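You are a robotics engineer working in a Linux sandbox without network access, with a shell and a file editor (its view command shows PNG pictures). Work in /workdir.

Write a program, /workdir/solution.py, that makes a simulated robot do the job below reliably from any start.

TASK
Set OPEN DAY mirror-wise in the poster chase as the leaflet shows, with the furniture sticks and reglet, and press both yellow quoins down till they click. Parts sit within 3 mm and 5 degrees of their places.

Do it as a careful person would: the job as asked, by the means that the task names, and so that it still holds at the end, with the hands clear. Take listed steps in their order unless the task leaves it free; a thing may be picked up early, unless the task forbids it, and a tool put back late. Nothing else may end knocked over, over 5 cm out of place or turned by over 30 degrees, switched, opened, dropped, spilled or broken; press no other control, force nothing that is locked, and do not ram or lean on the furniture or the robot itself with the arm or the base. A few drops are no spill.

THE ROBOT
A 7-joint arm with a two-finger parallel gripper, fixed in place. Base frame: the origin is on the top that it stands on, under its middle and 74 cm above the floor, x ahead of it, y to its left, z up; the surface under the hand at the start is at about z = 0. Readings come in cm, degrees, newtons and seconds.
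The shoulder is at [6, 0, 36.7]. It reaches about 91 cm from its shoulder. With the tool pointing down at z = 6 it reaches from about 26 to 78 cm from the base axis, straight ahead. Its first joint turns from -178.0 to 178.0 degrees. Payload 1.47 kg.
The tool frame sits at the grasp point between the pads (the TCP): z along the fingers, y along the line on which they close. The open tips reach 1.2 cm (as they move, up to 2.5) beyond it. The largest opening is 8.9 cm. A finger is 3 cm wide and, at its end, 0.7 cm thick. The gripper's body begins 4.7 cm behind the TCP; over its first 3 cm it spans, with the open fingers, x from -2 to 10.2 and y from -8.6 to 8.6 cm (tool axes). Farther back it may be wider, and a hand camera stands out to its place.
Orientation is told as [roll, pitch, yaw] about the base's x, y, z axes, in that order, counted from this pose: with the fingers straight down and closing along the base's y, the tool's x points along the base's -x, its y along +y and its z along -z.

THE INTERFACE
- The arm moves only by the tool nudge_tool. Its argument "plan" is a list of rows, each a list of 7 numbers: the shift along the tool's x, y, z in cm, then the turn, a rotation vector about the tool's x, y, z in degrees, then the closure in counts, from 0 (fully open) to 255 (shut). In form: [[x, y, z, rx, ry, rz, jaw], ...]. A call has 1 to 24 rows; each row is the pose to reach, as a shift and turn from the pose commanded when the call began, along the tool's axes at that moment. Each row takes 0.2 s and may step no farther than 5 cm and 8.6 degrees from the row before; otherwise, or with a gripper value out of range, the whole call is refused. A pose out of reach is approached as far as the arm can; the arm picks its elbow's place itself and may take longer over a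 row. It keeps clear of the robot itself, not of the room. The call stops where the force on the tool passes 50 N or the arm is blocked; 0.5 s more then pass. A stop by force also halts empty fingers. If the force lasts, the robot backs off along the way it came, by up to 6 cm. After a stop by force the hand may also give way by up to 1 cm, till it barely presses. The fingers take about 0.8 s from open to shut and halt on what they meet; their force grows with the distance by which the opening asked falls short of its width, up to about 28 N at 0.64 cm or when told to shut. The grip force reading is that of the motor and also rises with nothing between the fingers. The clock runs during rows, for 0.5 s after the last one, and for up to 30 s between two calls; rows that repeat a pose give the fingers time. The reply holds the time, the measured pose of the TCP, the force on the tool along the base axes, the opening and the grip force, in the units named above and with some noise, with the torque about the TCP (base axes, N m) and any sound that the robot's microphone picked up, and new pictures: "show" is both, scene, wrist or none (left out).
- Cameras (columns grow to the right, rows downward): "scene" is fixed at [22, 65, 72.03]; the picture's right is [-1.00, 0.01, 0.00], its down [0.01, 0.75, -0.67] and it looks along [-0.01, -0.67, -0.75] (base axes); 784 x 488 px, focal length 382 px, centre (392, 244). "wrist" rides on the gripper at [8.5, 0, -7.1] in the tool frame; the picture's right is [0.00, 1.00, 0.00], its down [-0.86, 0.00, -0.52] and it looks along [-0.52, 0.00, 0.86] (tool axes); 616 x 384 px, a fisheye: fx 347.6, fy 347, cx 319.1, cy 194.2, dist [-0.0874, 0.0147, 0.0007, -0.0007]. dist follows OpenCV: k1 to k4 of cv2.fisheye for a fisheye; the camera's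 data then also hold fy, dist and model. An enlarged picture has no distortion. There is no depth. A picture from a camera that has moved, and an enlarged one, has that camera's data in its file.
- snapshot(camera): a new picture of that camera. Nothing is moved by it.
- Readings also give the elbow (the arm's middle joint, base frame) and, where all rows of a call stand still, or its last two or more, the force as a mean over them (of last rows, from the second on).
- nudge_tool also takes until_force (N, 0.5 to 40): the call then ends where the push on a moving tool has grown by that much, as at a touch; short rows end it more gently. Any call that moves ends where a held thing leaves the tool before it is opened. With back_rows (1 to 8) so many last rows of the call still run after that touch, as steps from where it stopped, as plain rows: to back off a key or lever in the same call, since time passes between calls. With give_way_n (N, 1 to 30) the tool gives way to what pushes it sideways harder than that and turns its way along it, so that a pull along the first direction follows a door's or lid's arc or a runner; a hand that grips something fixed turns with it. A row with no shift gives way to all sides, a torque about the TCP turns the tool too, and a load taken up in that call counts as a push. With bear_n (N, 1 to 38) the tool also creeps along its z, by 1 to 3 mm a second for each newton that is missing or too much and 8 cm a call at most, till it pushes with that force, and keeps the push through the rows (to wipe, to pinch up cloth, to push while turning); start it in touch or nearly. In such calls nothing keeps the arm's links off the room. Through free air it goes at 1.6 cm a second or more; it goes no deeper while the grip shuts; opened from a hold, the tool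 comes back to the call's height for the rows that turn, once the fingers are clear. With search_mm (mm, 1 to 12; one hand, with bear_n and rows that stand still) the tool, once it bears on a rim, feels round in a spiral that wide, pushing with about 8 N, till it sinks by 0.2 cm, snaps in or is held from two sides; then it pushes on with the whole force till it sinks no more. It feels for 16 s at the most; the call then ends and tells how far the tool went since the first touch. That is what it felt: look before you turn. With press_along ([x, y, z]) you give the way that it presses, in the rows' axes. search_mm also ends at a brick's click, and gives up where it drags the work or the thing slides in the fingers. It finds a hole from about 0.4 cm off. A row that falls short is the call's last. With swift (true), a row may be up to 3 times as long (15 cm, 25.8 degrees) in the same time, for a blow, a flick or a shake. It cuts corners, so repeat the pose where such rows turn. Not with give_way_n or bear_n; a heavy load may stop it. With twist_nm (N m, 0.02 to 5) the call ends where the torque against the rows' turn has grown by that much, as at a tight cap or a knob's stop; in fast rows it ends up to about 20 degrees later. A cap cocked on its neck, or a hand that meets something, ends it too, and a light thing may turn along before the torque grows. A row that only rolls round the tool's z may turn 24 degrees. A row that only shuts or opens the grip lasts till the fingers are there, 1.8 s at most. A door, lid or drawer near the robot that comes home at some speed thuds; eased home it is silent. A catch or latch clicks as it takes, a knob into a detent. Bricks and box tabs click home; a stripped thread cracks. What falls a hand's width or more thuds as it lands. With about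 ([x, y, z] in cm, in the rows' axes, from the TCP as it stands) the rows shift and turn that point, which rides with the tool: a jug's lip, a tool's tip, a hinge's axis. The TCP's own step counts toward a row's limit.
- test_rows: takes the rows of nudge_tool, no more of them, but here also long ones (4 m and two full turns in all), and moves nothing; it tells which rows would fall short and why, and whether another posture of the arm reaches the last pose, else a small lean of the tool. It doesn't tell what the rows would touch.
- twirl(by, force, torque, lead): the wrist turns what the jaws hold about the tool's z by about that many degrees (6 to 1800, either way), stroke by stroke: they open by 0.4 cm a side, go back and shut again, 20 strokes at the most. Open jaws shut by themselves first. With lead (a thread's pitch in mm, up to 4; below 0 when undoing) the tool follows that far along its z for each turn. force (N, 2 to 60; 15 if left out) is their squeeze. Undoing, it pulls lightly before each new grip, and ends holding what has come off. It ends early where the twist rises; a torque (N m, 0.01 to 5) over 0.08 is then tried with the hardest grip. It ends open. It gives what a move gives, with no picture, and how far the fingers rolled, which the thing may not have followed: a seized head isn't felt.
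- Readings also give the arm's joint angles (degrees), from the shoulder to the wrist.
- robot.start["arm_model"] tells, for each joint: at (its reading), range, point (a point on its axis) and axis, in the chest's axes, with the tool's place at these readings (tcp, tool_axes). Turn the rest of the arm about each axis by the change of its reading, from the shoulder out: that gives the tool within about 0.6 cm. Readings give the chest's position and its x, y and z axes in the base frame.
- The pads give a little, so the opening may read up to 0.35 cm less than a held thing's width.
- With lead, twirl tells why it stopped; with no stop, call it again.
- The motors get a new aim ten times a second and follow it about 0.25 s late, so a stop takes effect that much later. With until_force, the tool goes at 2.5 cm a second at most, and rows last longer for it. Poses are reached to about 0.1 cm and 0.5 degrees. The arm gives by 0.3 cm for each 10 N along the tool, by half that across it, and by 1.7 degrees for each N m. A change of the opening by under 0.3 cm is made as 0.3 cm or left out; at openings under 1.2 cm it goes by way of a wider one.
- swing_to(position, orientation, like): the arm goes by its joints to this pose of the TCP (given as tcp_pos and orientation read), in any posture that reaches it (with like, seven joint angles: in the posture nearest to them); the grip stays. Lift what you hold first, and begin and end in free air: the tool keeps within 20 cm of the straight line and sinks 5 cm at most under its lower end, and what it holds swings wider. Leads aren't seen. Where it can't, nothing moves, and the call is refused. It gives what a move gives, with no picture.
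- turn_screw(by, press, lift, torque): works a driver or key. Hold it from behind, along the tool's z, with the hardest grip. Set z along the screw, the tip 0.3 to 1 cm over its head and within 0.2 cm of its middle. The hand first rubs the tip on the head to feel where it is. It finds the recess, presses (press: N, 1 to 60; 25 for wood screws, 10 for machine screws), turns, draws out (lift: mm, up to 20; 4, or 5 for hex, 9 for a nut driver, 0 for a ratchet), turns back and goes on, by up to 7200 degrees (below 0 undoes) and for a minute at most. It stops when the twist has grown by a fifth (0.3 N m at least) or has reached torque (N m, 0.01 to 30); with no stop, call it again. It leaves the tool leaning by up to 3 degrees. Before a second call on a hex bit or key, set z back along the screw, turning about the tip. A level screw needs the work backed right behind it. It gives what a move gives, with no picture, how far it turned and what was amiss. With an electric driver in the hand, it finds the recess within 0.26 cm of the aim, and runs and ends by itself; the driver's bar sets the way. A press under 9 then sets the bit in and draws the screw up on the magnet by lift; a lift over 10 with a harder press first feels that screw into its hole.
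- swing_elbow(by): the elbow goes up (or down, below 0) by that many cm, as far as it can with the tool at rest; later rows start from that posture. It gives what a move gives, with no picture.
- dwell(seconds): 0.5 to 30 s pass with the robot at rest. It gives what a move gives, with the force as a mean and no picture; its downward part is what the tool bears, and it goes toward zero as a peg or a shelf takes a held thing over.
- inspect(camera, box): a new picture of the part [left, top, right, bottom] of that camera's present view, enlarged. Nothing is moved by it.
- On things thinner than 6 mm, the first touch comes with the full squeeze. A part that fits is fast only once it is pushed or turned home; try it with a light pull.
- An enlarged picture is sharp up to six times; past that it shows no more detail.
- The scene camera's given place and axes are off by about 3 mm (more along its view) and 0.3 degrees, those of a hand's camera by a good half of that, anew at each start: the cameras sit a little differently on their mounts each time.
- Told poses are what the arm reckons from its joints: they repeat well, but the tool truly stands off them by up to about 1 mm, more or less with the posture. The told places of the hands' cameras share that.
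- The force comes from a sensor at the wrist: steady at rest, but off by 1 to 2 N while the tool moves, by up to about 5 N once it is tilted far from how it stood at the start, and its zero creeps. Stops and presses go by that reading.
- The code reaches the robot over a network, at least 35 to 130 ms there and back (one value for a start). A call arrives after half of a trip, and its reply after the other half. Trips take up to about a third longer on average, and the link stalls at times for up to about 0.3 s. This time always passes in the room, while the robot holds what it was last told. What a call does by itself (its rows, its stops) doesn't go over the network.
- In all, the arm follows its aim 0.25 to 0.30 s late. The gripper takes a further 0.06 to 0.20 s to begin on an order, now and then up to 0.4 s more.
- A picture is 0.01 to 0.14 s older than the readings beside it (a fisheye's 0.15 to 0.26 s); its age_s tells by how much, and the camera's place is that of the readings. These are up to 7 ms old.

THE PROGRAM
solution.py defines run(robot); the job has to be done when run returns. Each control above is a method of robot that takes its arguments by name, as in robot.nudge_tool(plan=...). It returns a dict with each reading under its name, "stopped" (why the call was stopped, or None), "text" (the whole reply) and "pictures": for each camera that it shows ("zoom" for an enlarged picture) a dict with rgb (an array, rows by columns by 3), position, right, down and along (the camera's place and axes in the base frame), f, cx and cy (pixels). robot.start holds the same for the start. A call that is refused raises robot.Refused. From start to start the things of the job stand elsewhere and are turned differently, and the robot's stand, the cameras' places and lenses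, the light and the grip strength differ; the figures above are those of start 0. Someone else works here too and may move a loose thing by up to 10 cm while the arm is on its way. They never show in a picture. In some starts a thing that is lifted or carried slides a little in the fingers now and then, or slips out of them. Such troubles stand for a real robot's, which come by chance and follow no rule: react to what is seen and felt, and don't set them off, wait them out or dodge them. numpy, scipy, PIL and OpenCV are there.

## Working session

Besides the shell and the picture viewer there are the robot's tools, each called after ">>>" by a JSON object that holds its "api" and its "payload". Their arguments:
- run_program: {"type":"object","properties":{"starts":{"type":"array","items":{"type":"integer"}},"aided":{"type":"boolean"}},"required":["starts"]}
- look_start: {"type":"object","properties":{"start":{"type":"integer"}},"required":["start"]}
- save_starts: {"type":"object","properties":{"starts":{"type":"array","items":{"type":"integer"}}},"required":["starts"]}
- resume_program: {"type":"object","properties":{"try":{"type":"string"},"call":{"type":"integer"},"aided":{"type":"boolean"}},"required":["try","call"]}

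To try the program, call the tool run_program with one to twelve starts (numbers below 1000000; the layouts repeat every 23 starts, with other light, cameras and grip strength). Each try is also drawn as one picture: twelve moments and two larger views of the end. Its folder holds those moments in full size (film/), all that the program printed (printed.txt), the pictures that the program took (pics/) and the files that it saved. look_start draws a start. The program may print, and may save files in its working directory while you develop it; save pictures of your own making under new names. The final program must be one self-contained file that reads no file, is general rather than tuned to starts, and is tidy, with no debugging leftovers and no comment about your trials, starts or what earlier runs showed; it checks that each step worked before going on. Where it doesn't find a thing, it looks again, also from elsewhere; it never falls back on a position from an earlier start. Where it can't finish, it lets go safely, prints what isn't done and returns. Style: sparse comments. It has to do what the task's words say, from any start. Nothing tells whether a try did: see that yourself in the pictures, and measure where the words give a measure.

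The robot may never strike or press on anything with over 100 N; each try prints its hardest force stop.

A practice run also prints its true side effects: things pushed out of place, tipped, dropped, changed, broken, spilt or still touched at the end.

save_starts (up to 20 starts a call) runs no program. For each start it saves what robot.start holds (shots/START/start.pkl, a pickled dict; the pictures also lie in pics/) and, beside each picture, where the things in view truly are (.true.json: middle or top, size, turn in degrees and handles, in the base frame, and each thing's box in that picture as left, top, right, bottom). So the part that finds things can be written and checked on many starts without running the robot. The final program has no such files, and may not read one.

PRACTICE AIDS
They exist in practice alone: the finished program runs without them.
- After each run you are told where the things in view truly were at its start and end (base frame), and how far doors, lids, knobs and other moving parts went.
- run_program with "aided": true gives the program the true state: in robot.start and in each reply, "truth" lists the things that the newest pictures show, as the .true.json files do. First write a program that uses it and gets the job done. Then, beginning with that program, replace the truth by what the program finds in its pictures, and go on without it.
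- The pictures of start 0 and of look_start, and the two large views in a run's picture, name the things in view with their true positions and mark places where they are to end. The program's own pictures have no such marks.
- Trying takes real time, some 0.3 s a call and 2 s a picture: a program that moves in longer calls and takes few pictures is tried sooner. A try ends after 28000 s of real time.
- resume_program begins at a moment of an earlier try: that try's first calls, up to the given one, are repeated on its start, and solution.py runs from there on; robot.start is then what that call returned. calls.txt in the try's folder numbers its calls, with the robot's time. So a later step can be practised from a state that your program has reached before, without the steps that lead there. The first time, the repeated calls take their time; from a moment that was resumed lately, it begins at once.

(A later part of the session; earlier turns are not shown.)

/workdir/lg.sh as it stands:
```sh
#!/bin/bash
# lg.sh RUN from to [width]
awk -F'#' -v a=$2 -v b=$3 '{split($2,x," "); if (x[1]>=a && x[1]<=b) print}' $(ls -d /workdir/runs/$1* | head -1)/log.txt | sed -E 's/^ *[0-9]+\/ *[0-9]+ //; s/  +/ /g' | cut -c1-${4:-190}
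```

```bash
cd /workdir && cat src/2_vision.py; cat dev.py; cat chk.py
```

```text
class Camera:
    """What has been learnt about the hand camera's seat and colour cast, and the table's true level."""

    def __init__(self):
        self.mount, self.level = np.eye(4), 0.0
        self.gains = np.ones(3, np.float32)


class View:
    def __init__(self, picture, camera, hand, opening):
        self.picture, self.camera, self.hand, self.opening = picture, camera, hand, opening
        self.told = raised(shift(*picture['position']), -camera.level)
        self.told[:3, :3] = np.array([picture['right'], picture['down'], picture['along']]).T
        self.height, self.width = picture['rgb'].shape[:2]
        self.cache = {}

    @property
    def eye(self):
        return (self.told @ self.camera.mount)[:3, 3]

    def project(self, points, mount=None):
        pic = self.picture
        pose = self.told @ (self.camera.mount if mount is None else mount)
        d = (np.asarray(points, float) - pose[:3, 3]) @ pose[:3, :3]
        if pic.get('model') == 'fisheye':
            r = np.hypot(d[..., 0], d[..., 1]) + 1e-12
            angle = np.minimum(np.arctan2(r, d[..., 2]), 1.5)
            scale = angle * np.polyval([*pic['dist'][::-1], 1], angle ** 2) / r
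        else:
            scale = 1 / np.maximum(d[..., 2], 0.5)
        return d[..., :2] * scale[..., None] * (pic['f'], pic.get('fy', pic['f'])) + (pic['cx'], pic['cy'])

    def channel(self, name):
        key = name, self.camera.gains.tobytes()
        if key not in self.cache:
            self.cache[key] = self.clear_of_fingers() if name == 'clear' else colour_channel(self.rgb(), name)
        return self.cache[key]

    def rgb(self):
        key = self.camera.gains.tobytes()
        if key not in self.cache:
            self.cache[key] = cv2.GaussianBlur(self.picture['rgb'].astype(np.float32), (0, 0), 0.7) * self.camera.gains
        return self.cache[key]

    def clear_of_fingers(self):
        mask = np.zeros((self.height, self.width), np.float32)
        mask[3:-3, 3:-3] = 1
        for box in finger_boxes(self.opening, self.hand):
            pixels = self.project(box.grown(0.08).skin(2.0))
            cv2.fillConvexPoly(mask, cv2.convexHull(np.clip(pixels, -2e4, 2e4).astype(np.int32)), 0)
        if self.picture.get('model') == 'fisheye':
            y, x = np.mgrid[:self.height, :self.width]
            mask[np.hypot(x - self.picture['cx'], y - self.picture['cy']) > 0.94 * self.picture['f']] = 0
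        return mask

    def sees(self, points, screens=()):
        seen = sample(self.channel('clear'), self.project(points)) > 0.99
        for box in screens:
            seen[seen] = ~box.hides(self.eye, points[seen])
        return seen


def sample(image, pixels):
    grid = np.clip(pixels - 0.5, -9, 3e4).astype(np.float32)
    flat = grid.ndim == 2
    if grid.size == 0:
        return np.zeros(grid.shape[:-1], np.float32)
    values = cv2.remap(image, grid[None] if flat else grid, None, cv2.INTER_LINEAR)
    return values[0] if flat else values


def colour_channel(rgb, name):
    if name in ('dark', 'light'):
        return (0.5 if name == 'light' else -0.5) * np.log(rgb.mean(-1) + 60)
    i, j = {'wood': (0, 2), 'red': (0, 1), 'yellow': (1, 2)}[name]
    return (rgb[..., i] - rgb[..., j]) / (rgb[..., i] + rgb[..., j] + 40)


def colour_masks(rgb, step):
    """Tells the parts' colours apart in a raster of this step; glyphs are far less vivid than the wood beside them."""
    vivid = rgb[..., 0] - rgb[..., 2]
    side = int(1.6 / step)
    warm = (colour_channel(rgb, 'wood') > 0.15) & (vivid > 0.38 * cv2.dilate(vivid, np.ones((side, side))))
    red = warm & (colour_channel(rgb, 'red') > 0.19) & (colour_channel(rgb, 'red') > 1.5 * colour_channel(rgb, 'yellow'))
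    yellow = warm & (colour_channel(rgb, 'yellow') > 0.3) & (colour_channel(rgb, 'yellow') > 2.2 * colour_channel(rgb, 'red'))
    return {'wood': warm & ~red & ~yellow, 'red': red, 'yellow': yellow, 'any': warm}


def disc(radius):
    return cv2.getStructuringElement(cv2.MORPH_ELLIPSE, (2 * int(round(radius)) + 1,) * 2)


class Grid:
    """A level raster in the base frame, with rows along y."""

    def __init__(self, low, high, z, step):
        self.low, self.z, self.step = np.array(low[:2], float), z, step
        x, y = np.meshgrid(np.arange(low[0], high[0], step), np.arange(low[1], high[1], step))
        self.points = np.stack([x, y, np.full_like(x, z)], -1)
        self.shape = x.shape

    @classmethod
    def around(cls, middle, radius, z, step):
        radius = np.ceil(radius / step) * step
        return cls(np.array(middle[:2]) - radius, np.array(middle[:2]) + radius + step / 2, z, step)

    def cells(self, points):
        return (np.asarray(points)[..., :2] - self.low) / self.step

    def polygon(self, points):
        return np.round(self.cells(points) * 16).astype(np.int32)

    def fill(self, points):
        mask = np.zeros(self.shape, np.uint8)
        return cv2.fillConvexPoly(mask, cv2.convexHull(self.polygon(points)), 1, shift=4)

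    def picture(self, view):
        rgb = view.rgb()
        pixels_a_cell = view.picture['f'] * self.step / norm(view.eye - self.points.mean((0, 1)))
        if pixels_a_cell > 3:
            rgb = cv2.GaussianBlur(rgb, (0, 0), 0.25 * pixels_a_cell)
        return sample(rgb, view.project(self.points))

    def mosaic(self, views, screens=()):
        """The median colour of each cell over the views that see it, and how many do."""
        seen = np.array([view.sees(self.points, screens) for view in views])
        stack = np.sort(np.where(seen[..., None], [self.picture(view) for view in views], np.float32(999)), 0)
        count = seen.sum(0)
        middle = [np.take_along_axis(stack, np.maximum(i, 0)[None, ..., None], 0)[0]
                  for i in ((count - 1) // 2, count // 2)]
        return np.where(count[..., None] > 0, (middle[0] + middle[1]) / 2, 0).astype(np.float32), count


def outline(shape, eye):
    """The edges that show from eye, as (channel, points, directions, outward normals)."""
    points, directions, one, other = shape.edges
    sight = unit(eye - points)
    rim = ((sight * one).sum(1) > 0) != ((sight * other).sum(1) > 0)
    groups = [(shape.colour, points[rim], directions[rim], unit(one + other)[rim])]
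    if shape.glyph and eye[2] > shape.size[2]:
        points, directions = shape.strokes
        into_glyph = np.cross([0, 0, 1], directions)
        facing = ((eye - points) * into_glyph).sum(1) < 0
        points = points - np.outer(facing, [0, 0, RELIEF])
        behind = eye + (points - eye) * ((eye[2] - shape.top) / (eye[2] - points[:, 2]))[:, None]
        keep = (abs(behind - 0.15 * into_glyph)[:, :2] < shape.size[:2] / 2 - 0.05).all(1)
        name, rim_points, rim_directions, normals = groups[0]
        over = eye + (rim_points - eye) * ((eye[2] - shape.size[2] / 2) / (eye[2] - rim_points[:, 2]))[:, None]
        loop = shape.glyph[0][:, :2].astype(np.float32)
        bare = np.array([cv2.pointPolygonTest(loop, (float(x), float(y)), True) < -0.12 for x, y, _ in over])
        groups = [(name, rim_points[bare], rim_directions[bare], normals[bare]),
                  ('light', points[keep], directions[keep], into_glyph[keep])]
    return groups


def rectangle_edges(x0, x1, y0, y1, z, inset=0.0):
    corners = np.array([(x0, y0, z), (x1, y0, z), (x1, y1, z), (x0, y1, z)])
    rows = [(p, unit(b - a), np.cross(unit(b - a), [0, 0, 1]))
            for a, b in zip(corners, np.roll(corners, -1, 0))
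            for p in along(a + inset * unit(b - a), b - inset * unit(b - a), 24)]
    return np.array(rows).transpose(1, 0, 2)


CHASE_MARKS = np.concatenate([rectangle_edges(*mark, RIM + 0.02) for mark in RED_MARKS], 1)
CHASE_OUTSIDE = rectangle_edges(-OUTER[0], OUTER[0], -OUTER[1], OUTER[1], RIM - 0.05, 0.8)
CHASE_FLOOR = rectangle_edges(-INNER[0], INNER[0], -INNER[1], INNER[1], FLOOR, 0.6)


def chase_outline(eye):
    points, _, normals = CHASE_OUTSIDE
    far = ((eye - points) * normals).sum(1) < 0
    points, directions, normals = CHASE_FLOOR
    shown = ((eye - points) * normals).sum(1) < 0
    return [('red', *CHASE_MARKS), ('dark', *CHASE_OUTSIDE[:, far]),
            ('dark', points[shown], directions[shown], -normals[shown])]


def find_edges(view, edges_from, pose, reach, screens):
    """For each model edge point in sight: the nearby pixel where its channel falls off outward."""
    found = []
    for name, points, directions, normals in edges_from(apply(inv(pose), view.eye)):
        seen = view.sees(apply(pose, points), screens)
        points, directions, normals = points[seen], directions[seen], normals[seen]
        if not len(points):
            continue
        world = apply(pose, points)
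        pixels = view.project(world)
        tangent = unit(view.project(apply(pose, points + 0.01 * directions)) - pixels)
        outward = tangent[:, ::-1] * (1, -1)
        outward *= np.sign(((view.project(apply(pose, points + 0.01 * normals)) - pixels) * outward).sum(1))[:, None]
        size = norm(world - view.eye, axis=1) / view.picture['f']
        stride = max(0.5, 0.012 / size.mean())
        span = int(max(reach / size.mean(), 2.5) / stride) + 1
        steps = np.arange(-span - 4, span + 5) * stride
        lines = pixels[:, None] + outward[:, None] * steps[:, None]
        profile = np.mean([sample(view.channel(name), lines + tangent[:, None] * k * stride)
                           for k in (-6, -3, 0, 3, 6)], 0)
        fall = cv2.filter2D(profile, -1, np.float32([[1, 2, 3, 2, 0, -2, -3, -2, -1]]) / 8)
        fall *= cv2.erode(sample(view.channel('clear'), lines), np.ones((1, 9))) > 0.99
        fall, steps = fall[:, 4:-4], steps[4:-4]
        best = (fall * (1 - 0.3 * (steps / steps[-1]) ** 2))[:, 1:-1].argmax(1) + 1
        before, peak, after = (fall[np.arange(len(best)), best + k] for k in (-1, 0, 1))
        good = (peak > 0.035) & (peak >= before) & (peak >= after)
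        offset = steps[best] + stride * np.clip(0.5 * (before - after) / (before - 2 * peak + after - 1e-9), -1, 1)
        found.append((points, pixels + outward * offset[:, None], outward * size[:, None], good))
    return [np.concatenate(column) for column in zip(*found)]


def solve(misses, start, spread, noise):
    """Robust least squares, with each unknown expected within its spread of zero."""
    x = start.copy()
    for _ in range(4):
        r = misses(x)
        slope = np.stack([(misses(x + 1e-3 * spread * e) - r) / 1e-3 for e in np.eye(len(x))], 1)
        weighted = slope.T / (1 + (r / noise) ** 2) / max(noise, 0.06) ** 2
        x -= spread * np.linalg.solve(weighted @ slope + np.eye(len(x)), weighted @ r + x / spread)
    return x


LYING = (1.0, 1.0, 0.01, 0.02, 0.02, 10.0)
LOOSE = (1.0, 1.0, 0.5, 10.0, 10.0, 10.0)


def fit(views, edges_from, pose, spread=LYING, reaches=(0.4, 0.2, 0.1), screens=(), axes=np.eye(4)):
    """Moves a model onto its edges; returns the pose and the share of its edges that agree."""
    frame = axes.copy()
    frame[:3, 3] = pose[:3, 3]
    rest = inv(frame) @ pose
    x, share = np.zeros(6), 0.0
    for reach in reaches:
        matches = [(view, find_edges(view, edges_from, frame @ twist(x) @ rest, reach, screens)) for view in views]
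        matches = [(view, match) for view, match in matches if match]
        if sum(match[3].sum() for _, match in matches) < 8:
            return pose, 0.0

        def misses(six):
            moved = frame @ twist(six) @ rest
            return np.concatenate([((view.project(apply(moved, points)) - pixels) * outward).sum(1)[good]
                                   for view, (points, pixels, outward, good) in matches])

        x = solve(misses, x, np.array(spread), reach / 4)
        share = (abs(misses(x)) < 0.06).sum() / sum(len(match[3]) for _, match in matches)
    return frame @ twist(x) @ rest, share


def fit_part(views, shape, pose, **options):
    return fit(views, lambda eye: outline(shape, eye), pose, **options)


def calibrate(camera, views, chase):
    """Finds the camera's true seat and the chase's pose from views of the chase from several sides."""
    x, share = np.zeros(12), 0.0
    spread = np.array([1, 1, 0.01, 0.01, 0.01, 5, 0.1, 0.1, 0.15, 0.06, 0.06, 0.06])
    for reach in (0.7, 0.35, 0.15, 0.08):
        pose = chase @ twist(x[:6])
        matches = [(view, find_edges(view, chase_outline, pose, reach, chase_walls(pose))) for view in views]
        matches = [(view, match) for view, match in matches if match]
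        if not matches:
            break

        def misses(values):
            moved, mount = chase @ twist(values[:6]), twist(values[6:])
            return np.concatenate([((view.project(apply(moved, points), mount) - pixels) * outward).sum(1)[good]
                                   for view, (points, pixels, outward, good) in matches])

        x = solve(misses, x, spread, reach / 3)
        camera.mount = twist(x[6:])
        share = (abs(misses(x)) < 0.06).sum() / sum(len(match[3]) for _, match in matches)
    return chase @ twist(x[:6]), share


def stencil(shape, pose, eye, grid):
    """The part cast from eye onto the grid: 1 where its colour shows, -1 on its glyph, less round it."""
    def cast(points):
        ray = apply(pose, points) - eye
        return eye + ray * ((grid.z - eye[2]) / ray[:, 2:])

    body = grid.fill(cast(shape.corners))
    image = 1.6 * body.astype(np.float32) - 0.6 * cv2.dilate(body, disc(0.45 / grid.step)).astype(np.float32)
    if shape.glyph and apply(inv(pose), eye)[2] > shape.size[2]:
        for drop in (0, RELIEF):
            cv2.fillPoly(image, [grid.polygon(cast(loop - (0, 0, drop))) for loop in shape.glyph], -1, shift=4)
    return image


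def evidence(view, grid, screens, known=()):
    """For each colour: 1 where it shows, -1 where it does not, 0 where the view is blocked or a known part has it."""
    seen, expected = view.sees(grid.points, screens), np.zeros(grid.shape, np.uint8)
    for part in known:
        expected |= stencil(part.shape, part.pose, view.eye, grid) > 0
    news = cv2.dilate(expected, disc(1)) == 0
    return {name: np.where(seen, np.where(mask, news, -1), 0).astype(np.float32)
            for name, mask in colour_masks(grid.picture(view), grid.step).items()}


def likeness(view, shape, pose, screens=(), shown=0.6):
    """How well the colours agree with the part; less if less than that share of it shows."""
    corners = Box(pose, shape.size / 2).corners()
    grid = Grid(corners.min(0) - 1.6, corners.max(0) + 1.6, pose[2, 3], 0.09 if shape.kind == 'stick' else 0.06)
    model = stencil(shape, pose, view.eye, grid)
    seen = (model != 0) & (cv2.morphologyEx(model, cv2.MORPH_GRADIENT, disc(1)) == 0)
    seen[seen] = view.sees(grid.points[seen], screens)
    colour = colour_masks(grid.picture(view), grid.step)[shape.colour]
    return (model * (2.0 * colour - 1))[seen].sum() / max(abs(model[seen]).sum(), shown * abs(model).sum())


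def judge(view, shape, pose, screens, shown=0.6, **options):
    pose, share = fit_part([view], shape, pose, screens=screens, **options)
< truncated lines 309-364 >
...') - 1.5 * abs(colour_channel(rgb, 'yellow')) - 0.05, 0, 0.15)
    window = Grid.around((0, 0), 17, RIM, grid.step)
    tries = []
    for yaw in range(0, 360, 3):
        x, y, _ = np.moveaxis(apply(turn('z', -yaw), window.points), -1, 0)
        out = np.maximum(abs(x) - OUTER[0], abs(y) - OUTER[1])
        frame, beside = (out < 0) & (out > -2.2), ((out > 0.8) & (out < 2)) | ((out < -3) & (out > -4))
        marks = sum((x > a) & (x < b) & (y > c) & (y < d) for a, b, c, d in RED_MARKS)
        score = sum(cv2.matchTemplate(image, model.astype(np.float32), cv2.TM_CCORR) for image, model in
                    ((dark, frame / frame.sum() - beside / beside.sum()), (red, marks / marks.sum())))
        _, best, _, cell = cv2.minMaxLoc(score)
        tries.append((best, shift(*grid.low + grid.step * np.array(cell) - window.low) @ turn('z', yaw)))
    return [pose for _, pose in sorted(tries, key=lambda t: -t[0])[:3]]


def balance_colours(camera, views):
    """Sets the gains so that the table top is neutral; returns its brightness."""
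    grid = Grid((15, -60), (80, 60), 0.0, 1.0)
    brightness = 120.0
    for tolerance in (0.13, 0.06, 0.04):
        rgb, _ = grid.mosaic(views, ROBOT_STAND)
        light = rgb.mean(-1)
        table = (abs(colour_channel(rgb, 'wood')) < tolerance) & (light > 55) & (light < 185)
        if table.any():
            colour = np.median(rgb[table] / light[table, None], 0)
            camera.gains = (camera.gains / colour).astype(np.float32)
            brightness = np.median(light[table])
    return brightness


def paper_rays(view):
    """Sight lines through the view, and for each 1 if it meets a large white sheet, else -1."""
    y, x = np.mgrid[-0.65:0.65:0.005, -1.3:1.3:0.005]
    rays = np.stack([x, y, np.ones_like(x)], -1) @ view.told[:3, :3].T
    rgb, clear = sample(view.rgb(), view.project(view.eye + rays)), view.sees(view.eye + rays)
    light, tint = rgb.mean(-1), colour_channel(rgb, 'wood')
    table = np.median(np.r_[light[clear & (abs(tint) < 0.03) & (light > 45)], 120])
    white = clear & (light > 1.25 * table) & (abs(tint - 0.07) < 0.07)
    loops, _ = cv2.findContours(cv2.morphologyEx(white.astype(np.uint8), cv2.MORPH_CLOSE, disc(1)),
                                cv2.RETR_EXTERNAL, cv2.CHAIN_APPROX_SIMPLE)
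    paper = np.full(light.shape, -1, np.float32)
    for loop in loops:
        if cv2.contourArea(loop) > 2500:
            cv2.fillConvexPoly(paper, cv2.convexHull(loop), 1)
    rays, paper = (field[::6, ::6][clear[::6, ::6]] for field in (rays, paper))
    return np.tile(view.eye, (len(rays), 1)), unit(rays), paper


def find_leaflet(views):
    """The pose of the leaning board whose outline best covers the white in all views, or None."""
    eyes, rays, votes = (np.concatenate(column).astype(np.float32) for column in zip(*map(paper_rays, views)))

    def trials(yaw, depths):
        axes = (turn('z', yaw) @ turn('x', -LEAFLET_LEAN))[:3, :3].astype(np.float32)
        (ex, ey, ez), (rx, ry, rz) = (eyes @ axes).T, (rays @ axes).T
        ahead = ry > 0.1
        ex, ey, ez, rx, ry, rz, weights = (column[ahead] for column in (ex, ey, ez, rx, ry, rz, votes))
        for depth in depths:
            _, plane, foot = apply(turn('x', LEAFLET_LEAN), [0, depth, 0])
            way = (plane - ey) / ry
            across, up = ex + way * rx, ez + way * rz - foot
            hit = (way > 0) & (up > 0) & (up < LEAFLET_HEIGHT) & (abs(across) < 120)
            strips = np.bincount((2 * across[hit] + 240).astype(int), weights[hit], 480)
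            sums = np.convolve(strips, np.ones(int(2 * LEAFLET_WIDTH)), 'same')
            yield sums.max(), yaw, depth, sums.argmax() / 2 - 120

    best = max(t for yaw in range(0, 360, 8) for t in trials(yaw, range(-60, 91, 4)))
    for step in (1.0, 0.3):
        steps = step * np.arange(-5, 6)
        best = max(t for yaw in best[1] + 1.5 * steps for t in trials(yaw, best[2] + steps))
    score, yaw, depth, across = best
    return turn('z', yaw) @ shift(across, depth) if score > 150 else None


class TableMap:
    """Where the table is, where it is bare, and where something part-coloured lies on it."""

    def __init__(self, views, brightness, screens):
        self.grid = grid = Grid((-30, -100), (110, 100), 1.0, 0.4)
        rgb, count = grid.mosaic(views, screens)
        light = rgb.mean(-1) / brightness
        grey = (abs(colour_channel(rgb, 'wood')) < 0.045) & (light > 0.5) & (light < 1.45)
        grey = cv2.morphologyEx(grey.astype(np.uint8), cv2.MORPH_OPEN, disc(2))
        _, labels, stats, _ = cv2.connectedComponentsWithStats(cv2.dilate(grey, disc(4)))
        if len(stats) < 2:
            raise Trouble('the table is not in sight')
        self.bare = (labels == 1 + stats[1:, cv2.CC_STAT_AREA].argmax()) & (grey > 0)
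        frames = [turn('z', yaw) for yaw in np.arange(0, 90, 0.5)]
        bounds = [np.percentile(apply(frame, grid.points[self.bare][::3])[:, :2], (0.7, 99.3), axis=0) for frame in frames]
        best = np.argmin([np.prod(high - low) for low, high in bounds])
        self.top = Box.between(*at_height(bounds[best], 0), inv(frames[best]))
        self.inland = (self.top.half - abs(self.top.local(grid.points)))[..., :2].min(-1).astype(np.float32)
        self.warm = (colour_channel(rgb, 'wood') > 0.14) & (self.inland > 1.0) & (light > 0.4)
        self.covered = ~self.bare & (self.inland > 1.0) & (count > 0)

    def margin(self, points):
        """How far points lie from the table's edge."""
        return sample(self.inland, self.grid.cells(points) + 0.5)

    def backdrop(self, leaflet):
        """A wall along the table's edge behind the leaflet, which keeps the arm off the furniture beyond it."""
        frame = max((self.top.pose @ turn('z', yaw) for yaw in range(0, 360, 90)), key=lambda f: f[:, 1] @ leaflet[:, 1])
        x, y, _ = apply(inv(frame), self.top.corners()).max(0)
        return Box.between((-x - 20, y + 1, 0), (x + 20, y + 1, 36), frame)

    def near(self, boxes, margin):
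        mask = np.zeros(self.grid.shape, np.uint8)
        for box in boxes:
            mask |= self.grid.fill(box.corners())
        return cv2.dilate(mask, disc(margin / self.grid.step)) > 0

    def strangers(self, known):
        """Tall boxes round whatever else stands on the table, such as ink tins."""
        rest = cv2.morphologyEx((self.covered & ~self.near(known, 3.0)).astype(np.uint8), cv2.MORPH_OPEN, disc(6))
        count, labels = cv2.connectedComponents(rest)
        boxes = []
        for blob in (labels == label for label in range(1, count)):
            if self.warm[blob].mean() < 0.45 and blob.sum() * self.grid.step ** 2 > 45:
                centre, size, angle = cv2.minAreaRect(self.grid.points[blob][:, :2].astype(np.float32))
                boxes.append(Box(shift(*centre, 5) @ turn('z', angle), np.r_[size, 10] / 2))
        return boxes




# ---------------- dev hooks
import pickle, time, traceback, functools
np.set_printoptions(suppress=True, precision=2, linewidth=200)
_LOG = open('log.txt', 'w'); _T0 = time.time(); _S = {'clock': 0, 'n': 0, 'depth': 0, 'views': [], 'troubles': 0}
_MAXT = 6
def log(*a): print('%6.0f/%4.0f #%d' % (_S['clock'], time.time() - _T0, _S['n']), '  ' * _S['depth'], *a, file=_LOG, flush=True)
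def _d(x):
    if isinstance(x, np.ndarray) and x.shape == (4, 4):
        if x[2, 2] < -0.2:
            hd = heading_of(x); r = inv(pointing(hd))[:3, :3] @ x[:3, :3]
            return f'H({x[0,3]:.2f},{x[1,3]:.2f},{x[2,3]:.2f} h{hd:.1f} l{np.degrees(np.arctan2(r[0,2],r[0,0])):.1f} r{np.degrees(np.arcsin(x[2,1])):.1f})'
        return f'P({x[0,3]:.2f},{x[1,3]:.2f},{x[2,3]:.2f} y{bearing(x[:,0]):.1f} t{tilt(x):.1f})'
    if isinstance(x, Part): return x.shape.name + _d(x.pose)
    if isinstance(x, Shape): return x.name
    if isinstance(x, Slot): return x.title
    if isinstance(x, Transfer): return f'T[{_d(x.pick)} o{x.opening:.1f} -> {_d(x.target)} c{x.cost:.1f}]'
    if isinstance(x, View): return 'view%s' % getattr(x, 'no', '')
    if isinstance(x, (float, np.floating)): return '%.2f' % x
    if isinstance(x, (list, tuple)): return '[' + ' '.join(map(_d, x[:3])) + (' ..%d' % len(x) if len(x) > 3 else '') + ']'
    if isinstance(x, dict): return _d(list(x.items()))
    if isinstance(x, Box) or callable(x): return '.'
    return str(x)[:90]
def _wrap(cls, name, pre=True, args=slice(None)):
    f = getattr(cls, name) if cls else globals()[name]
    @functools.wraps(f)
    def g(*a, **k):
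        head = name + ' ' + ' '.join(map(_d, (a[1:] if cls else a)[args]))
        if pre: log(head)
        _S['depth'] += 1
        try: r = f(*a, **k)
        except Trouble as e:
            if not hasattr(e, 'seen'):
                e.seen = 1; log('!! TROUBLE', e)
            if name in ('advance', 'recover', 'review'):
                _S['troubles'] += 1; _dump(a[0], 'trouble%d.pkl' % _S['n'])
                if _S['troubles'] > _MAXT: raise SystemError('too many troubles')
            raise
        finally: _S['depth'] -= 1
        if name in ('advance', 'recover', 'review'):
            _dump(a[0], 'state%d.pkl' % _S['n']); _S['troubles'] *= len(a[0].bench.placed) <= _S.get('most', 0); _S['most'] = max(_S.get('most', 0), len(a[0].bench.placed))
        if r is not None or not pre: log(name if pre else head, '=>', _d(r))
        return r
    if cls: setattr(cls, name, g)
    else: globals()[name] = g
def _dump(c, fn):
    b = c.bench
    if b: pickle.dump(dict(chase=b.chase, fixtures=[(x.pose, x.half) for x in b.fixtures], loose=[(p.shape.name, p.pose) for p in b.loose], placed=[(p.shape.name, p.pose) for p in b.placed.values()], slots=[FORME.index(q) for q in b.placed], unknown=b.unknown, inland=b.table.inland, aim=c.arm.aim, joints=c.arm.reply['joint angles'], opening=c.arm.opening, mount=c.arm.camera.mount, gains=c.arm.camera.gains, jaw=c.arm.jaw, level=c.arm.camera.level, ndone=len(b.placed), links=c.arm.links.__dict__, lens=(dict(c.arm.lens.picture, rgb=c.arm.lens.picture['rgb'][..., :0]), c.arm.lens.hand)), open(fn, 'wb'))
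for _n in [n for n in vars(Compositor) if not n.startswith('_') and n not in ('held_box', 'search', 'over_chase', 'vantages', 'open_slots', 'handiest', 'work', 'travel', 'find', 'swing', 'hemmed_in')]: _wrap(Compositor, _n)
_wrap(Bench, 'observe'); _wrap(Bench, 'locate'); _wrap(Bench, 'measure', False); _wrap(None, 'recognise', False, slice(0, 2)); _wrap(None, 'calibrate', False, slice(0, 0))
_fit = fit
def fit(views, edges_from, pose, *a, **k):
    r = _fit(views, edges_from, pose, *a, **k)
    if edges_from is chase_outline: log('fit', untwist(inv(pose) @ r[0]), '%.2f' % r[1])
    return r
_judge = judge; _J = []
def judge(view, shape, pose, *a, **k):
    r = _judge(view, shape, pose, *a, **k)
    if 'axes' in k:
        _J.append((r[0], r[2], pose))
        if len(_J) == 7:
            b = max(_J[1:], key=lambda t: t[0]); log('inhand', _d(view), *['%.2f %s' % (t[0], untwist(inv(_J[0][2]) @ t[1])) for t in (_J[0], b)]); _J.clear()
    return r
_vi = View.__init__
def _vinit(s, picture, camera, hand, opening):
    _vi(s, picture, camera, hand, opening); s.no = len(_S['views'])
    d = dict(picture); d['rgb'] = cv2.imencode('.jpg', d['rgb'], [1, 97, cv2.IMWRITE_JPEG_SAMPLING_FACTOR, cv2.IMWRITE_JPEG_SAMPLING_FACTOR_444])[1]
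    _S['views'].append(dict(d, hand=hand, opening=opening, mount=camera.mount, gains=camera.gains, level=camera.level))
View.__init__ = _vinit
_KEYS = {'text', 'elbow', 'wrist_force', 'clock', 'gripper_width', 'grip_force', 'joint angles', 'chest axes', 'arm_model', 'orientation', 'chest position', 'stopped', 'ft_torque', 'mean force', 'tcp_pos', 'pictures'}
class _Spy:
    def __init__(s, r): s.r = r; s.start = r.start; s.Refused = r.Refused
    def __getattr__(s, n):
        def f(**k):
            _S['n'] += 1
            try: r = getattr(s.r, n)(**k)
            except s.Refused as e: log('REFUSED', n, e); raise
            _S['clock'] = r.get('clock', _S['clock'])
            if n == 'test_rows':
                if r.get('would fall short'): log('test_rows', r['text'][:300].replace('\n', ' '))
            elif 'tcp_pos' in r:
                a, b, c = r['orientation']
                extra = {q: v for q, v in r.items() if q not in _KEYS and not q.startswith('stopped') and not q.startswith('joints allow')}
                log('.', n[:5], len(k.get('plan', ())), k.get('until_force', ''), _d(shift(*r['tcp_pos']) @ turn('z', c) @ turn('y', b) @ turn('x', a) @ turn('y', 180)), 'w', r['gripper_width'], 'F', r['wrist_force'], [int(j) for j in r['joint angles']], (r['stopped'] or '').replace('the force on the tool changed by as much as was asked; the commanded pose now lies on the row\'s line, as far along as the tool got', 'F')[:200], extra or '')
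            return r
        return f
_run = run; _ci = Compositor.__init__
def _cinit(s, robot): _ci(s, robot); _S['c'] = s
Compositor.__init__ = _cinit
_RESUME = None
def _resume(robot):
    d = pickle.loads(_RESUME); c = Compositor.__new__(Compositor); _S['c'] = c
    a = Arm.__new__(Arm); a.robot = robot; a.clicked = False; a.camera = Camera(); a.camera.mount, a.camera.gains, a.camera.level = d['mount'], d['gains'], d['level']
    a.read(robot.dwell(seconds=0.5)); a.aim, a.jaw = d['aim'], d['jaw']
    a.links = Linkage.__new__(Linkage); a.links.__dict__ = d['links']; a.lens = View(dict(d['lens'][0], rgb=np.zeros(d['lens'][0]['rgb'].shape[:2] + (3,), np.uint8)), a.camera, d['lens'][1], WIDE)
    Arm.__new__ = lambda *x: a; Arm.__init__ = lambda *x: None; _ci(c, robot)
    t = TableMap.__new__(TableMap); t.grid = Grid((-30, -100), (110, 100), 1.0, 0.4); t.inland = d['inland']
    b = c.bench = Bench(t, [Box(*x) for x in d['fixtures']], d['chase'])
    b.loose = [Part(SHAPES[n], p) for n, p in d['loose']]; b.placed = {FORME[i]: Part(SHAPES[n], p) for i, (n, p) in zip(d.get('slots', range(13)), d['placed'])}; b.unknown = d['unknown']
    c.calibrated = True
    try: _experiment(c) if '_experiment' in globals() else c.work()
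    finally: c.finish()
def run(robot):
    try: (_resume if _RESUME else _run)(_Spy(robot))
    except SystemError as e: print(e)
    except BaseException: print(traceback.format_exc()[-700:])
    pickle.dump(_S['views'], open('views.pkl', 'wb')); _dump(_S['c'], 'bench.pkl')
    print('done %d/13, clock %.0f, real %.0f, calls %d' % (13 - len(_S['c'].open_slots()), _S['clock'], time.time() - _T0, _S['n']))
# chk.py RUNPREFIX: summary of dev logs
import sys,glob,re
for d in sorted(glob.glob(f'/workdir/runs/{sys.argv[1]}*')):
    L=open(d+'/log.txt').read()
    ih=[float(x) for x in re.findall(r'inhand view\d+ (\S+)',L)]
    me=[float(x) for x in re.findall(r'=> \[\[(\S+) .*\n.* measure ',L)]
    F=[max(abs(float(v)) for v in m.split(',')) for m in re.findall(r' F \[([^\]]*)\]',L)]
    print(d.split('/')[-1],'inhand',sorted(ih)[:3],'measure',sorted(me)[:6],'refused',L.count('REFUSED'),'Fmax',max(F),re.findall(r'misplaced => (.*)',L))
```

```bash
cd /workdir && sed -n 303,368p src/2_vision.py; cat ed.py; cat lq.sh; awk 'length>120 {print FILENAME": "FNR": "length}' src/*.py
```

```text
    colour = colour_masks(grid.picture(view), grid.step)[shape.colour]
    return (model * (2.0 * colour - 1))[seen].sum() / max(abs(model[seen]).sum(), shown * abs(model).sum())


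def judge(view, shape, pose, screens, shown=0.6, **options):
    pose, share = fit_part([view], shape, pose, screens=screens, **options)
    # A short part's outline fits well inside its long twin's, so the long one gets the benefit of the doubt.
    benefit = 0.05 * shape.name.startswith('long')
    return 0.7 * likeness(view, shape, pose, screens, shown) + 0.3 * share + benefit, shape, pose


def recognise(view, spot, radius, guesses, screens=(), ground=0.0):
    """Tries (shape, rest) guesses within radius of spot; returns (score, shape, pose), the best first."""
    rough = match_stencils(view, spot, radius, guesses, screens, ground)
    return sorted((judge(view, shape, pose, screens) for _, shape, pose in rough[:6]), key=lambda t: -t[0])


def match_stencils(view, spot, radius, guesses, screens, ground, known=()):
    step, z = 0.15, ground + 1.2
    fields, rough = {}, []
    for shape, rest in guesses:
        span = np.ceil(shape.radius + 1.5)
        if span not in fields:
            grid = Grid.around(spot, radius + span, z, step)
            fields[span] = Grid.around(spot, span, z, step), grid, evidence(view, grid, screens, known)
        window, grid, field = fields[span]
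        if (field[shape.colour] > 0).sum() * step ** 2 < 2:
            continue
        half_turn = any(np.allclose(turn('z', 180) @ rest, rest @ alike) for alike in shape.alike)
        tries = []
        for yaw in np.arange(0, 180 if half_turn else 360, 3 if shape.kind == 'stick' else 7.5):
            pose = shape.resting(turn('z', yaw) @ rest, spot[0], spot[1], ground)
            model = stencil(shape, pose, view.eye, window)
            _, score, _, cell = cv2.minMaxLoc(cv2.matchTemplate(field[shape.colour], model, cv2.TM_CCORR))
            tries.append((score / abs(model).sum(), yaw, shift(*grid.low + step * np.array(cell) - window.low) @ pose))
        best = max(tries, key=lambda t: t[0])
        rough.append((best[0], shape, best[2]))
        if not half_turn:
            other = max((t for t in tries if abs(wrap(t[1] - best[1])) > 120), key=lambda t: t[0])
            rough.append((other[0], shape, other[2]))
    return sorted(rough, key=lambda t: -t[0])


def patches(grid, mask):
    """The middles of those patches in the mask that are about as large as a part."""
    mask = cv2.morphologyEx(mask.astype(np.uint8), cv2.MORPH_CLOSE, disc(0.6 / grid.step))
    _, _, stats, centres = cv2.connectedComponentsWithStats(cv2.morphologyEx(mask, cv2.MORPH_OPEN, disc(0.17 / grid.step)))
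    areas = stats[:, cv2.CC_STAT_AREA] * grid.step ** 2
    return [at_height(grid.low + centre * grid.step, grid.z)
            for centre, area in zip(centres[1:], areas[1:]) if 3 < area < 250]


def chase_guesses(views, grid, screens):
    """Likely poses of the chase: a dark frame with two red marks."""
    rgb, count = grid.mosaic(views, screens)
    grey = (count > 0) & (abs(colour_channel(rgb, 'wood')) < 0.12)
    if not grey.any():
        return []
    dark = colour_channel(rgb, 'dark')
    usual = np.median(dark[grey])
    dark = np.clip(np.where(grey, dark - usual, 0), -0.15, 0.3).astype(np.float32)
    red = np.clip(colour_channel(rgb, 'red') - 1.5 * abs(colour_channel(rgb, 'yellow')) - 0.05, 0, 0.15)
    window = Grid.around((0, 0), 17, RIM, grid.step)
    tries = []
    for yaw in range(0, 360, 3):
        x, y, _ = np.moveaxis(apply(turn('z', -yaw), window.points), -1, 0)
import glob
def sub(old,new,count=1):
    hits=[f for f in sorted(glob.glob('/workdir/src/*.py')) if old in open(f).read()]
    assert len(hits)==1,(hits,old[:80])
    s=open(hits[0]).read(); assert count==0 or s.count(old)==count,(s.count(old),old[:80])
    open(hits[0],'w').write(s.replace(old,new))
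def between(a,b,new):
    hits=[f for f in sorted(glob.glob('/workdir/src/*.py')) if a in open(f).read()]
    assert len(hits)==1,(hits,a)
    s=open(hits[0]).read(); assert s.count(a)==1,a; i=s.index(a); j=s.index(b,i+1) if b else len(s)
    open(hits[0],'w').write(s[:i]+new+s[j:])
#!/bin/bash
# lq.sh RUN from to [width]: terse log
/workdir/lg.sh $1 $2 $3 400 | grep -v "=> T\[\|look_at\|reach_for\|observe\|view_chase\|=> view\| measure \|transfer\|free_hand\|check_grasp" | sed -E 's/\[-?[0-9]+, -?[0-9]+, [-0-9, ]+\]//; s/ r-?0\.[0-9]\)/)/; s/ t0\.0\)/)/g; s/ l-?0\.[0-9]\)/)/; s/ F \[-?[01]\.[0-9], -?[01]\.[0-9], -?[01]\.[0-9]\]//' | cut -c1-${4:-150}
src/2_vision.py: 84: 121
src/2_vision.py: 85: 126
src/2_vision.py: 349: 123
src/2_vision.py: 452: 123
src/2_vision.py: 465: 121
src/3_arm.py: 50: 122
src/4_bench.py: 126: 121
src/4_bench.py: 320: 121
src/4_bench.py: 410: 121
src/5_job.py: 51: 122
src/5_job.py: 80: 122
src/5_job.py: 306: 132
src/5_job.py: 368: 122
src/5_job.py: 495: 126
```

```bash
cd /workdir && ls runs | tail -30; grep -n "TROUBLE\|^.*#[0-9]*  advance\|review\|insert " runs/023_start38/log.txt | cut -c1-160 | tail -50
```

```text
014_start13
014_start18
014_start20
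014_start7
015_start18
015_start30
015_start36
015_start43
016_start36
017_start36
018_start36
019_start24
019_start25
019_start26
019_start27
019_start28
019_start29
019_start31
019_start43
020_start26
021_start26
022_start26
023_start32
023_start33
023_start38
023_start39
023_start40
023_start42
023_start43
023_start49
239:   204/ 237 #129  advance 
256:   218/ 250 #138      insert letter E
267:   230/ 264 #146  advance 
289:   246/ 277 #158  advance 
306:   258/ 289 #167      insert letter P
317:   270/ 304 #175  advance 
339:   286/ 319 #187  advance 
363:   308/ 340 #201  advance 
380:   322/ 354 #210      insert letter O
391:   332/ 367 #218  advance 
413:   348/ 383 #230  advance 
430:   359/ 393 #239      insert reglet
441:   370/ 406 #247  advance 
463:   389/ 422 #259  advance 
480:   401/ 433 #268      insert letter Y
491:   413/ 447 #276  advance 
513:   429/ 460 #288  advance 
537:   450/ 478 #302  advance 
554:   463/ 489 #311      insert letter A
565:   475/ 505 #319  advance 
587:   491/ 520 #331  advance 
611:   512/ 538 #345  advance 
628:   524/ 548 #354      insert letter D
639:   535/ 560 #362  advance 
661:   550/ 575 #374  advance 
685:   573/ 594 #388  advance 
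702:   585/ 605 #397      insert foot stick
711:   593/ 614 #404        !! TROUBLE the foot stick met something on its way down
734:   609/ 629 #415  review 
769:   615/ 636 #419  advance 
790:   630/ 649 #430  advance 
807:   642/ 659 #439      insert foot stick
819:   653/ 670 #448  advance 
841:   667/ 682 #460  advance 
845:   667/ 682 #460          !! TROUBLE there is no room to take the long stick
863:   689/ 698 #471  advance 
888:   715/ 717 #486  advance 
905:   726/ 725 #495      insert side stick
918:   739/ 740 #505  advance 
940:   754/ 752 #517  review 
971:   758/ 757 #519  advance 
1002:   795/ 793 #536  advance 
1031:   828/ 820 #553  advance 
1050:   840/ 830 #562      insert long quoin
1060:   848/ 840 #569  advance 
1074:   864/ 853 #578  advance 
1100:   891/ 877 #592  advance 
1128:   920/ 899 #608  advance 
1147:   932/ 908 #617      insert short quoin
1157:   941/ 917 #624  advance 
```

```bash
cd /workdir && ./lq.sh 023_start38 268 420 170 | grep -v "swing\|fit \[" | head -150
```

```text
#268 . nudge 5 H(39.94,-4.99,7.72 h-100.8) w 5.08  
#268 insert letter Y
#271 inhand view66 0.95 [-0.05 -0.06 0.02 0.02 -0.03 0.12] 0.96 [-0.05 -0.06 0.02 0.01 -0.09 0.12]
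#272 . nudge 2 H(34.89,-32.68,6.63 h-44.7) w 5.08  
#273 . nudge 12 5.0 H(34.93,-32.64,3.74 h-44.7) w 5.08  
#274 . nudge 7 3.5 H(34.62,-32.38,3.72 h-44.7) w 5.08  
#274 release 5.55
#275 . nudge 1 H(34.60,-32.28,3.74 h-44.7) w 5.56  
#276 . nudge 4 H(34.55,-32.29,7.74 h-44.7) w 5.56  
#276 advance 
#276 push_home YP(34.50,-32.33,1.55 y-44.5) letter Y
#276 inspect YP(34.50,-32.33,1.55 y-44.5) letter Y
#278 . nudge 1 H(32.12,-29.91,12.57 h-44.7) w 8.88  
#279 recognise view67 [ 34.5 -32.33 1.55] => [[0.99 Y P(34.56,-32.35,1.55 y-44.7)] [0.38 Y P(33.99,-32.66,1.55 y104.5)]]
#279 inspect => [-0.01 -1.02 0. 0.01 0.01 -0.2 ]
#279 push YP(34.56,-32.35,1.55 y-44.7) letter Y False
#281 . nudge 1 H(32.09,-34.94,6.82 h-44.7) w 0.0  
#282 . nudge 8 5.0 H(32.09,-34.91,4.46 h-44.7) w 0.0  
#283 . nudge 10 6.0 H(33.05,-33.89,4.57 h-44.7) w 0.0  
#284 . nudge 2 H(32.84,-34.16,4.57 h-44.7) w 0.0  
#285 . nudge 2 H(32.75,-34.09,8.57 h-44.7) w 0.0  
#285 push => True
#285 inspect YP(35.27,-31.62,1.55 y-44.5) letter Y
#287 . nudge 1 H(32.82,-29.22,12.60 h-44.7) w 8.88  
#288 recognise view68 [ 35.27 -31.62 1.55] => [[0.96 Y P(35.27,-31.64,1.55 y-44.6)] [0.39 Y P(34.73,-31.92,1.55 y102.8)]]
#288 inspect => [ 0. -0.02 0. 0.01 0.01 -0.17]
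#288 advance 
#288 pick AP(22.13,-14.60,1.15 y77.1) letter A
#290 . nudge 1 H(23.59,-14.94,12.09 h-13.0) w 6.48  
#290 sight AP(22.13,-14.60,1.15 y77.1)
#291 recognise view69 [ 22.13 -14.6 1.15] => [[0.97 A P(22.33,-14.88,1.15 y77.6)] [0.48 V P(22.43,-14.61,1.15 y-100.0)] [0.35 A P(22.01,-14.69,1.15 y-140.6)] ..6]
#292 . nudge 3 H(22.29,-14.89,6.17 h-12.4) w 6.48  
#292 sight AP(22.33,-14.88,1.15 y77.6)
#293 recognise view70 [ 22.33 -14.88 1.15] => [[0.97 A P(22.32,-14.90,1.15 y77.5)] [0.49 V P(22.26,-15.23,1.15 y-103.1)] [0.33 A P(22.02,-14.71,1.15 y-145.6)] ..6]
#294 . nudge 2 H(22.29,-14.88,6.04 h-12.4) w 6.48  
#295 . nudge 8 6.0 H(22.32,-14.89,3.10 h-12.4) w 6.48  
#296 . nudge 1 H(22.33,-14.89,3.11 h-12.4) w 4.72  
#297 . nudge 4 H(22.34,-14.91,7.61 h-12.4) w 4.72  
#297 put_down P(22.00,-28.00,1.15 y-0.2) 4.71
#299 . nudge 11 5.0 H(22.02,-28.01,3.81 h-90.2) w 4.72  
#300 . nudge 5 4.0 H(22.02,-28.00,3.14 h-90.2) w 4.72  
#300 release 5.81
#301 . nudge 1 H(22.02,-28.00,3.13 h-90.2) w 5.84  
#302 . nudge 4 H(22.00,-28.02,7.14 h-90.2) w 5.84  
#302 advance 
#302 pick AP(22.00,-28.00,1.15 y-0.2) letter A
#304 . nudge 1 H(23.50,-28.06,12.27 h-0.1) w 6.92  
#304 sight AP(22.00,-28.00,1.15 y-0.2)
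#305 recognise view71 [ 22. -28. 1.15] => [[0.96 A P(21.98,-28.04,1.15 y-0.1)] [0.56 V P(22.29,-28.05,1.15 y-179.7)] [0.39 A P(21.76,-27.39,1.15 y-141.8)] ..6]
#306 . nudge 3 H(22.01,-28.02,6.26 h-0.1) w 6.92  
#306 sight AP(21.98,-28.04,1.15 y-0.1)
#307 recognise view72 [ 21.98 -28.04 1.15] => [[0.96 A P(21.97,-28.09,1.16 y-0.1)] [0.59 V P(22.22,-28.09,1.15 y-180.0)] [0.42 B P(20.78,-27.92,1.15 y-80.5)] ..6]
#308 . nudge 2 H(21.99,-28.08,6.23 h-0.1) w 6.92  
#309 . nudge 8 6.0 H(21.95,-28.07,3.24 h-0.1) w 6.92  
#310 . nudge 1 H(21.94,-28.05,3.25 h-0.1) w 5.08  
#311 . nudge 4 H(21.94,-28.09,7.76 h-0.1) w 5.08  
#311 insert letter A
#314 inhand view74 0.94 [ 0.06 -0.06 0.1 0.01 -0.07 0.07] 0.95 [ 0.08 -0.04 0.12 0.02 -0.52 0.09]
#315 . nudge 2 H(38.17,-35.74,6.58 h-44.4) w 5.08  
#316 . nudge 12 5.0 H(38.23,-35.74,3.68 h-44.4) w 5.08  
#317 . nudge 7 3.5 H(37.86,-35.45,3.66 h-44.4) w 5.08  
#317 release 5.55
#318 . nudge 1 H(37.84,-35.34,3.62 h-44.4) w 5.56  
#319 . nudge 4 H(37.82,-35.39,7.66 h-44.4) w 5.56  
#319 advance 
#319 push_home AP(37.85,-35.46,1.55 y-44.4) letter A
#319 inspect AP(37.85,-35.46,1.55 y-44.4) letter A
#321 . nudge 1 H(35.46,-33.09,12.60 h-44.4) w 8.88  
#322 recognise view75 [ 37.85 -35.46 1.55] => [[0.95 A P(37.97,-35.47,1.55 y-44.3)] [0.39 A P(38.02,-35.23,1.55 y-173.3)]]
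#322 inspect => [ 0.02 -0.98 0. 0.01 0.01 0.08]
#322 push AP(37.97,-35.47,1.55 y-44.3) letter A False
#324 . nudge 1 H(35.44,-37.96,6.76 h-44.4) w 0.0  
#325 . nudge 8 5.0 H(35.47,-38.01,4.59 h-44.4) w 0.0  
#326 . nudge 10 6.0 H(36.41,-37.10,4.58 h-44.4) w 0.0  
#327 . nudge 2 H(36.13,-37.33,4.55 h-44.4) w 0.0  
#328 . nudge 3 H(36.14,-37.35,8.58 h-44.4) w 0.0  
#328 push => True
#328 inspect AP(38.66,-34.77,1.55 y-44.4) letter A
#330 . nudge 1 H(36.25,-32.45,12.59 h-44.4) w 8.88  
#331 recognise view76 [ 38.66 -34.77 1.55] => [[0.93 A P(38.62,-34.82,1.55 y-44.2)] [0.44 A P(38.85,-34.35,1.55 y174.0)]]
#331 inspect => [ 0.03 -0.07 0. 0.01 0.01 0.23]
#331 advance 
#331 pick DP(14.97,-18.93,1.15 y14.5) letter D
#333 . nudge 1 H(15.85,-22.29,11.46 h-75.4 l-14.9) w 5.96  
#333 sight DP(14.97,-18.93,1.15 y14.5)
#334 recognise view77 [ 14.97 -18.93 1.15] => [[0.98 D P(15.15,-19.17,1.15 y15.0)] [0.65 D P(15.16,-19.16,1.15 y-165.0)] [0.55 B P(15.55,-19.06,1.15 y15.0)] ..6]
#335 . nudge 3 H(15.32,-19.71,6.08 h-74.8 l-15.1) w 5.96  
#335 sight DP(15.15,-19.17,1.15 y15.0)
#336 recognise view78 [ 15.15 -19.17 1.15] => [[0.95 D P(15.15,-19.15,1.15 y15.1)] [0.65 D P(15.18,-19.14,1.15 y-165.0)] [0.54 B P(15.57,-19.03,1.15 y-164.9)] ..6]
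#337 . nudge 2 H(15.29,-19.73,6.09 h-74.9 l-15.0) w 5.96  
#338 . nudge 8 6.0 H(15.34,-19.78,3.14 h-74.9 l-15.0) w 5.96  
#339 . nudge 1 H(15.32,-19.76,3.13 h-74.8 l-15.1) w 4.2  
#340 . nudge 4 H(15.29,-19.72,7.56 h-74.8 l-15.1) w 4.2  
#340 put_down P(22.00,-28.00,1.15 y-30.2) 4.21
#342 . nudge 11 5.0 H(21.66,-28.52,3.80 h-120.3 l-15.1) w 4.2  
#343 . nudge 5 4.0 H(21.66,-28.55,3.13 h-120.3 l-15.1) w 4.2  
#343 release 5.31
#344 . nudge 1 H(21.66,-28.55,3.13 h-120.3 l-15.1) w 5.28  
#345 . nudge 4 H(21.67,-28.53,7.10 h-120.3 l-15.1) w 5.28  
#345 advance 
#345 pick DP(22.00,-28.00,1.15 y-30.2) letter D
#347 . nudge 1 H(23.27,-28.73,12.28 h-30.1) w 6.88  
#347 sight DP(22.00,-28.00,1.15 y-30.2)
#348 recognise view79 [ 22. -28. 1.15] => [[0.98 D P(21.92,-28.08,1.15 y-30.2)] [0.64 D P(21.93,-28.08,1.15 y149.8)] [0.63 B P(22.27,-28.28,1.15 y-30.2)] ..6]
#349 . nudge 3 H(21.97,-28.08,6.21 h-30.1) w 6.88  
#349 sight DP(21.92,-28.08,1.15 y-30.2)
#350 recognise view80 [ 21.92 -28.08 1.15] => [[0.97 D P(21.92,-28.08,1.15 y-30.1)] [0.64 D P(21.92,-28.08,1.15 y149.9)] [0.63 B P(22.26,-28.28,1.15 y-30.2)] ..6]
#351 . nudge 2 H(21.98,-28.09,6.23 h-30.0) w 6.88  
#352 . nudge 8 6.0 H(21.90,-28.12,3.26 h-30.0) w 6.88  
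#353 . nudge 1 H(21.88,-28.06,3.28 h-30.0) w 5.08  
#354 . nudge 4 H(21.89,-28.05,7.75 h-30.0) w 5.08  
#354 insert letter D
#357 inhand view82 0.91 [-0.02 -0.03 0. 0. 0.02 0. ] 0.93 [-0.01 -0.03 0. 0. -0.11 0. ]
#358 . nudge 2 H(41.42,-38.95,6.60 h-44.3) w 5.08  
#359 . nudge 12 5.0 H(41.43,-39.02,3.80 h-44.3) w 5.08  
#360 . nudge 7 3.5 H(41.15,-38.65,3.82 h-44.3) w 5.08  
#360 release 5.55
#361 . nudge 1 H(41.12,-38.66,3.80 h-44.3) w 5.56  
#362 . nudge 4 H(41.11,-38.66,7.78 h-44.3) w 5.56  
#362 advance 
#362 push_home DP(41.06,-38.66,1.55 y-44.5) letter D
#362 inspect DP(41.06,-38.66,1.55 y-44.5) letter D
#364 . nudge 1 H(38.57,-36.22,12.49 h-44.3) w 8.88  
#365 recognise view83 [ 41.06 -38.66 1.55] => [[0.97 D P(41.13,-38.72,1.55 y-44.2)] [0.61 D P(41.13,-38.72,1.55 y135.7)]]
#365 inspect => [ 0.02 -1.05 -0. 0.01 0.01 0.23]
#365 push DP(41.13,-38.72,1.55 y-44.2) letter D False
#367 . nudge 1 H(38.62,-41.22,6.81 h-44.4) w 0.0  
#368 . nudge 8 5.0 H(38.66,-41.28,4.49 h-44.4) w 0.0  
#369 . nudge 10 6.0 H(39.60,-40.24,4.48 h-44.4) w 0.0  
#370 . nudge 2 H(39.35,-40.45,4.51 h-44.4) w 0.0  
#371 . nudge 3 H(39.39,-40.50,8.47 h-44.4) w 0.0  
#371 push => True
#371 inspect DP(41.86,-37.98,1.55 y-44.5) letter D
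#373 . nudge 1 H(39.37,-35.51,12.47 h-44.4) w 8.88  
#374 recognise view84 [ 41.86 -37.98 1.55] => [[0.91 D P(41.85,-37.98,1.55 y-44.4)] [0.56 D P(41.85,-37.98,1.55 y135.6)]]
#374 inspect => [ 0.01 -0.01 -0. 0.01 0.01 0.12]
#374 advance 
#374 pick short stickP(62.92,-55.84,0.80 y120.3) foot stick
#376 . nudge 1 H(61.55,-53.50,12.18 h-59.6 l30.1) w 5.48  
#376 sight short stickP(62.92,-55.84,0.80 y120.3)
#377 recognise view85 [ 62.92 -55.84 0.8 ] => [[0.92 short stick P(62.81,-55.76,0.80 y120.4)] [0.72 long stick P(63.34,-56.68,0.80 y120.4)]]
#378 . nudge 3 H(62.17,-54.67,6.17 h-59.6 l30.1) w 5.48  
#378 sight short stickP(62.81,-55.76,0.80 y120.4)
#379 recognise view86 [ 62.81 -55.76 0.8 ] => [[0.92 short stick P(62.81,-55.77,0.80 y120.4)] [0.78 long stick P(63.32,-56.67,0.80 y120.2)]]
#380 . nudge 2 H(62.16,-54.66,6.17 h-59.6 l30.1) w 3.4  
#381 . nudge 8 6.0 H(62.20,-54.72,3.17 h-59.6 l30.1) w 3.4  
#382 . nudge 1 H(62.20,-54.71,3.16 h-59.6 l30.1) w 1.6  
#383 . nudge 5 H(62.16,-54.71,7.68 h-59.6 l30.1) w 1.6  
#383 put_down P(54.00,-52.00,0.80 y-167.3) 1.60
#385 . nudge 11 5.0 H(52.78,-52.25,3.85 h12.7 l30.2) w 1.6  
```

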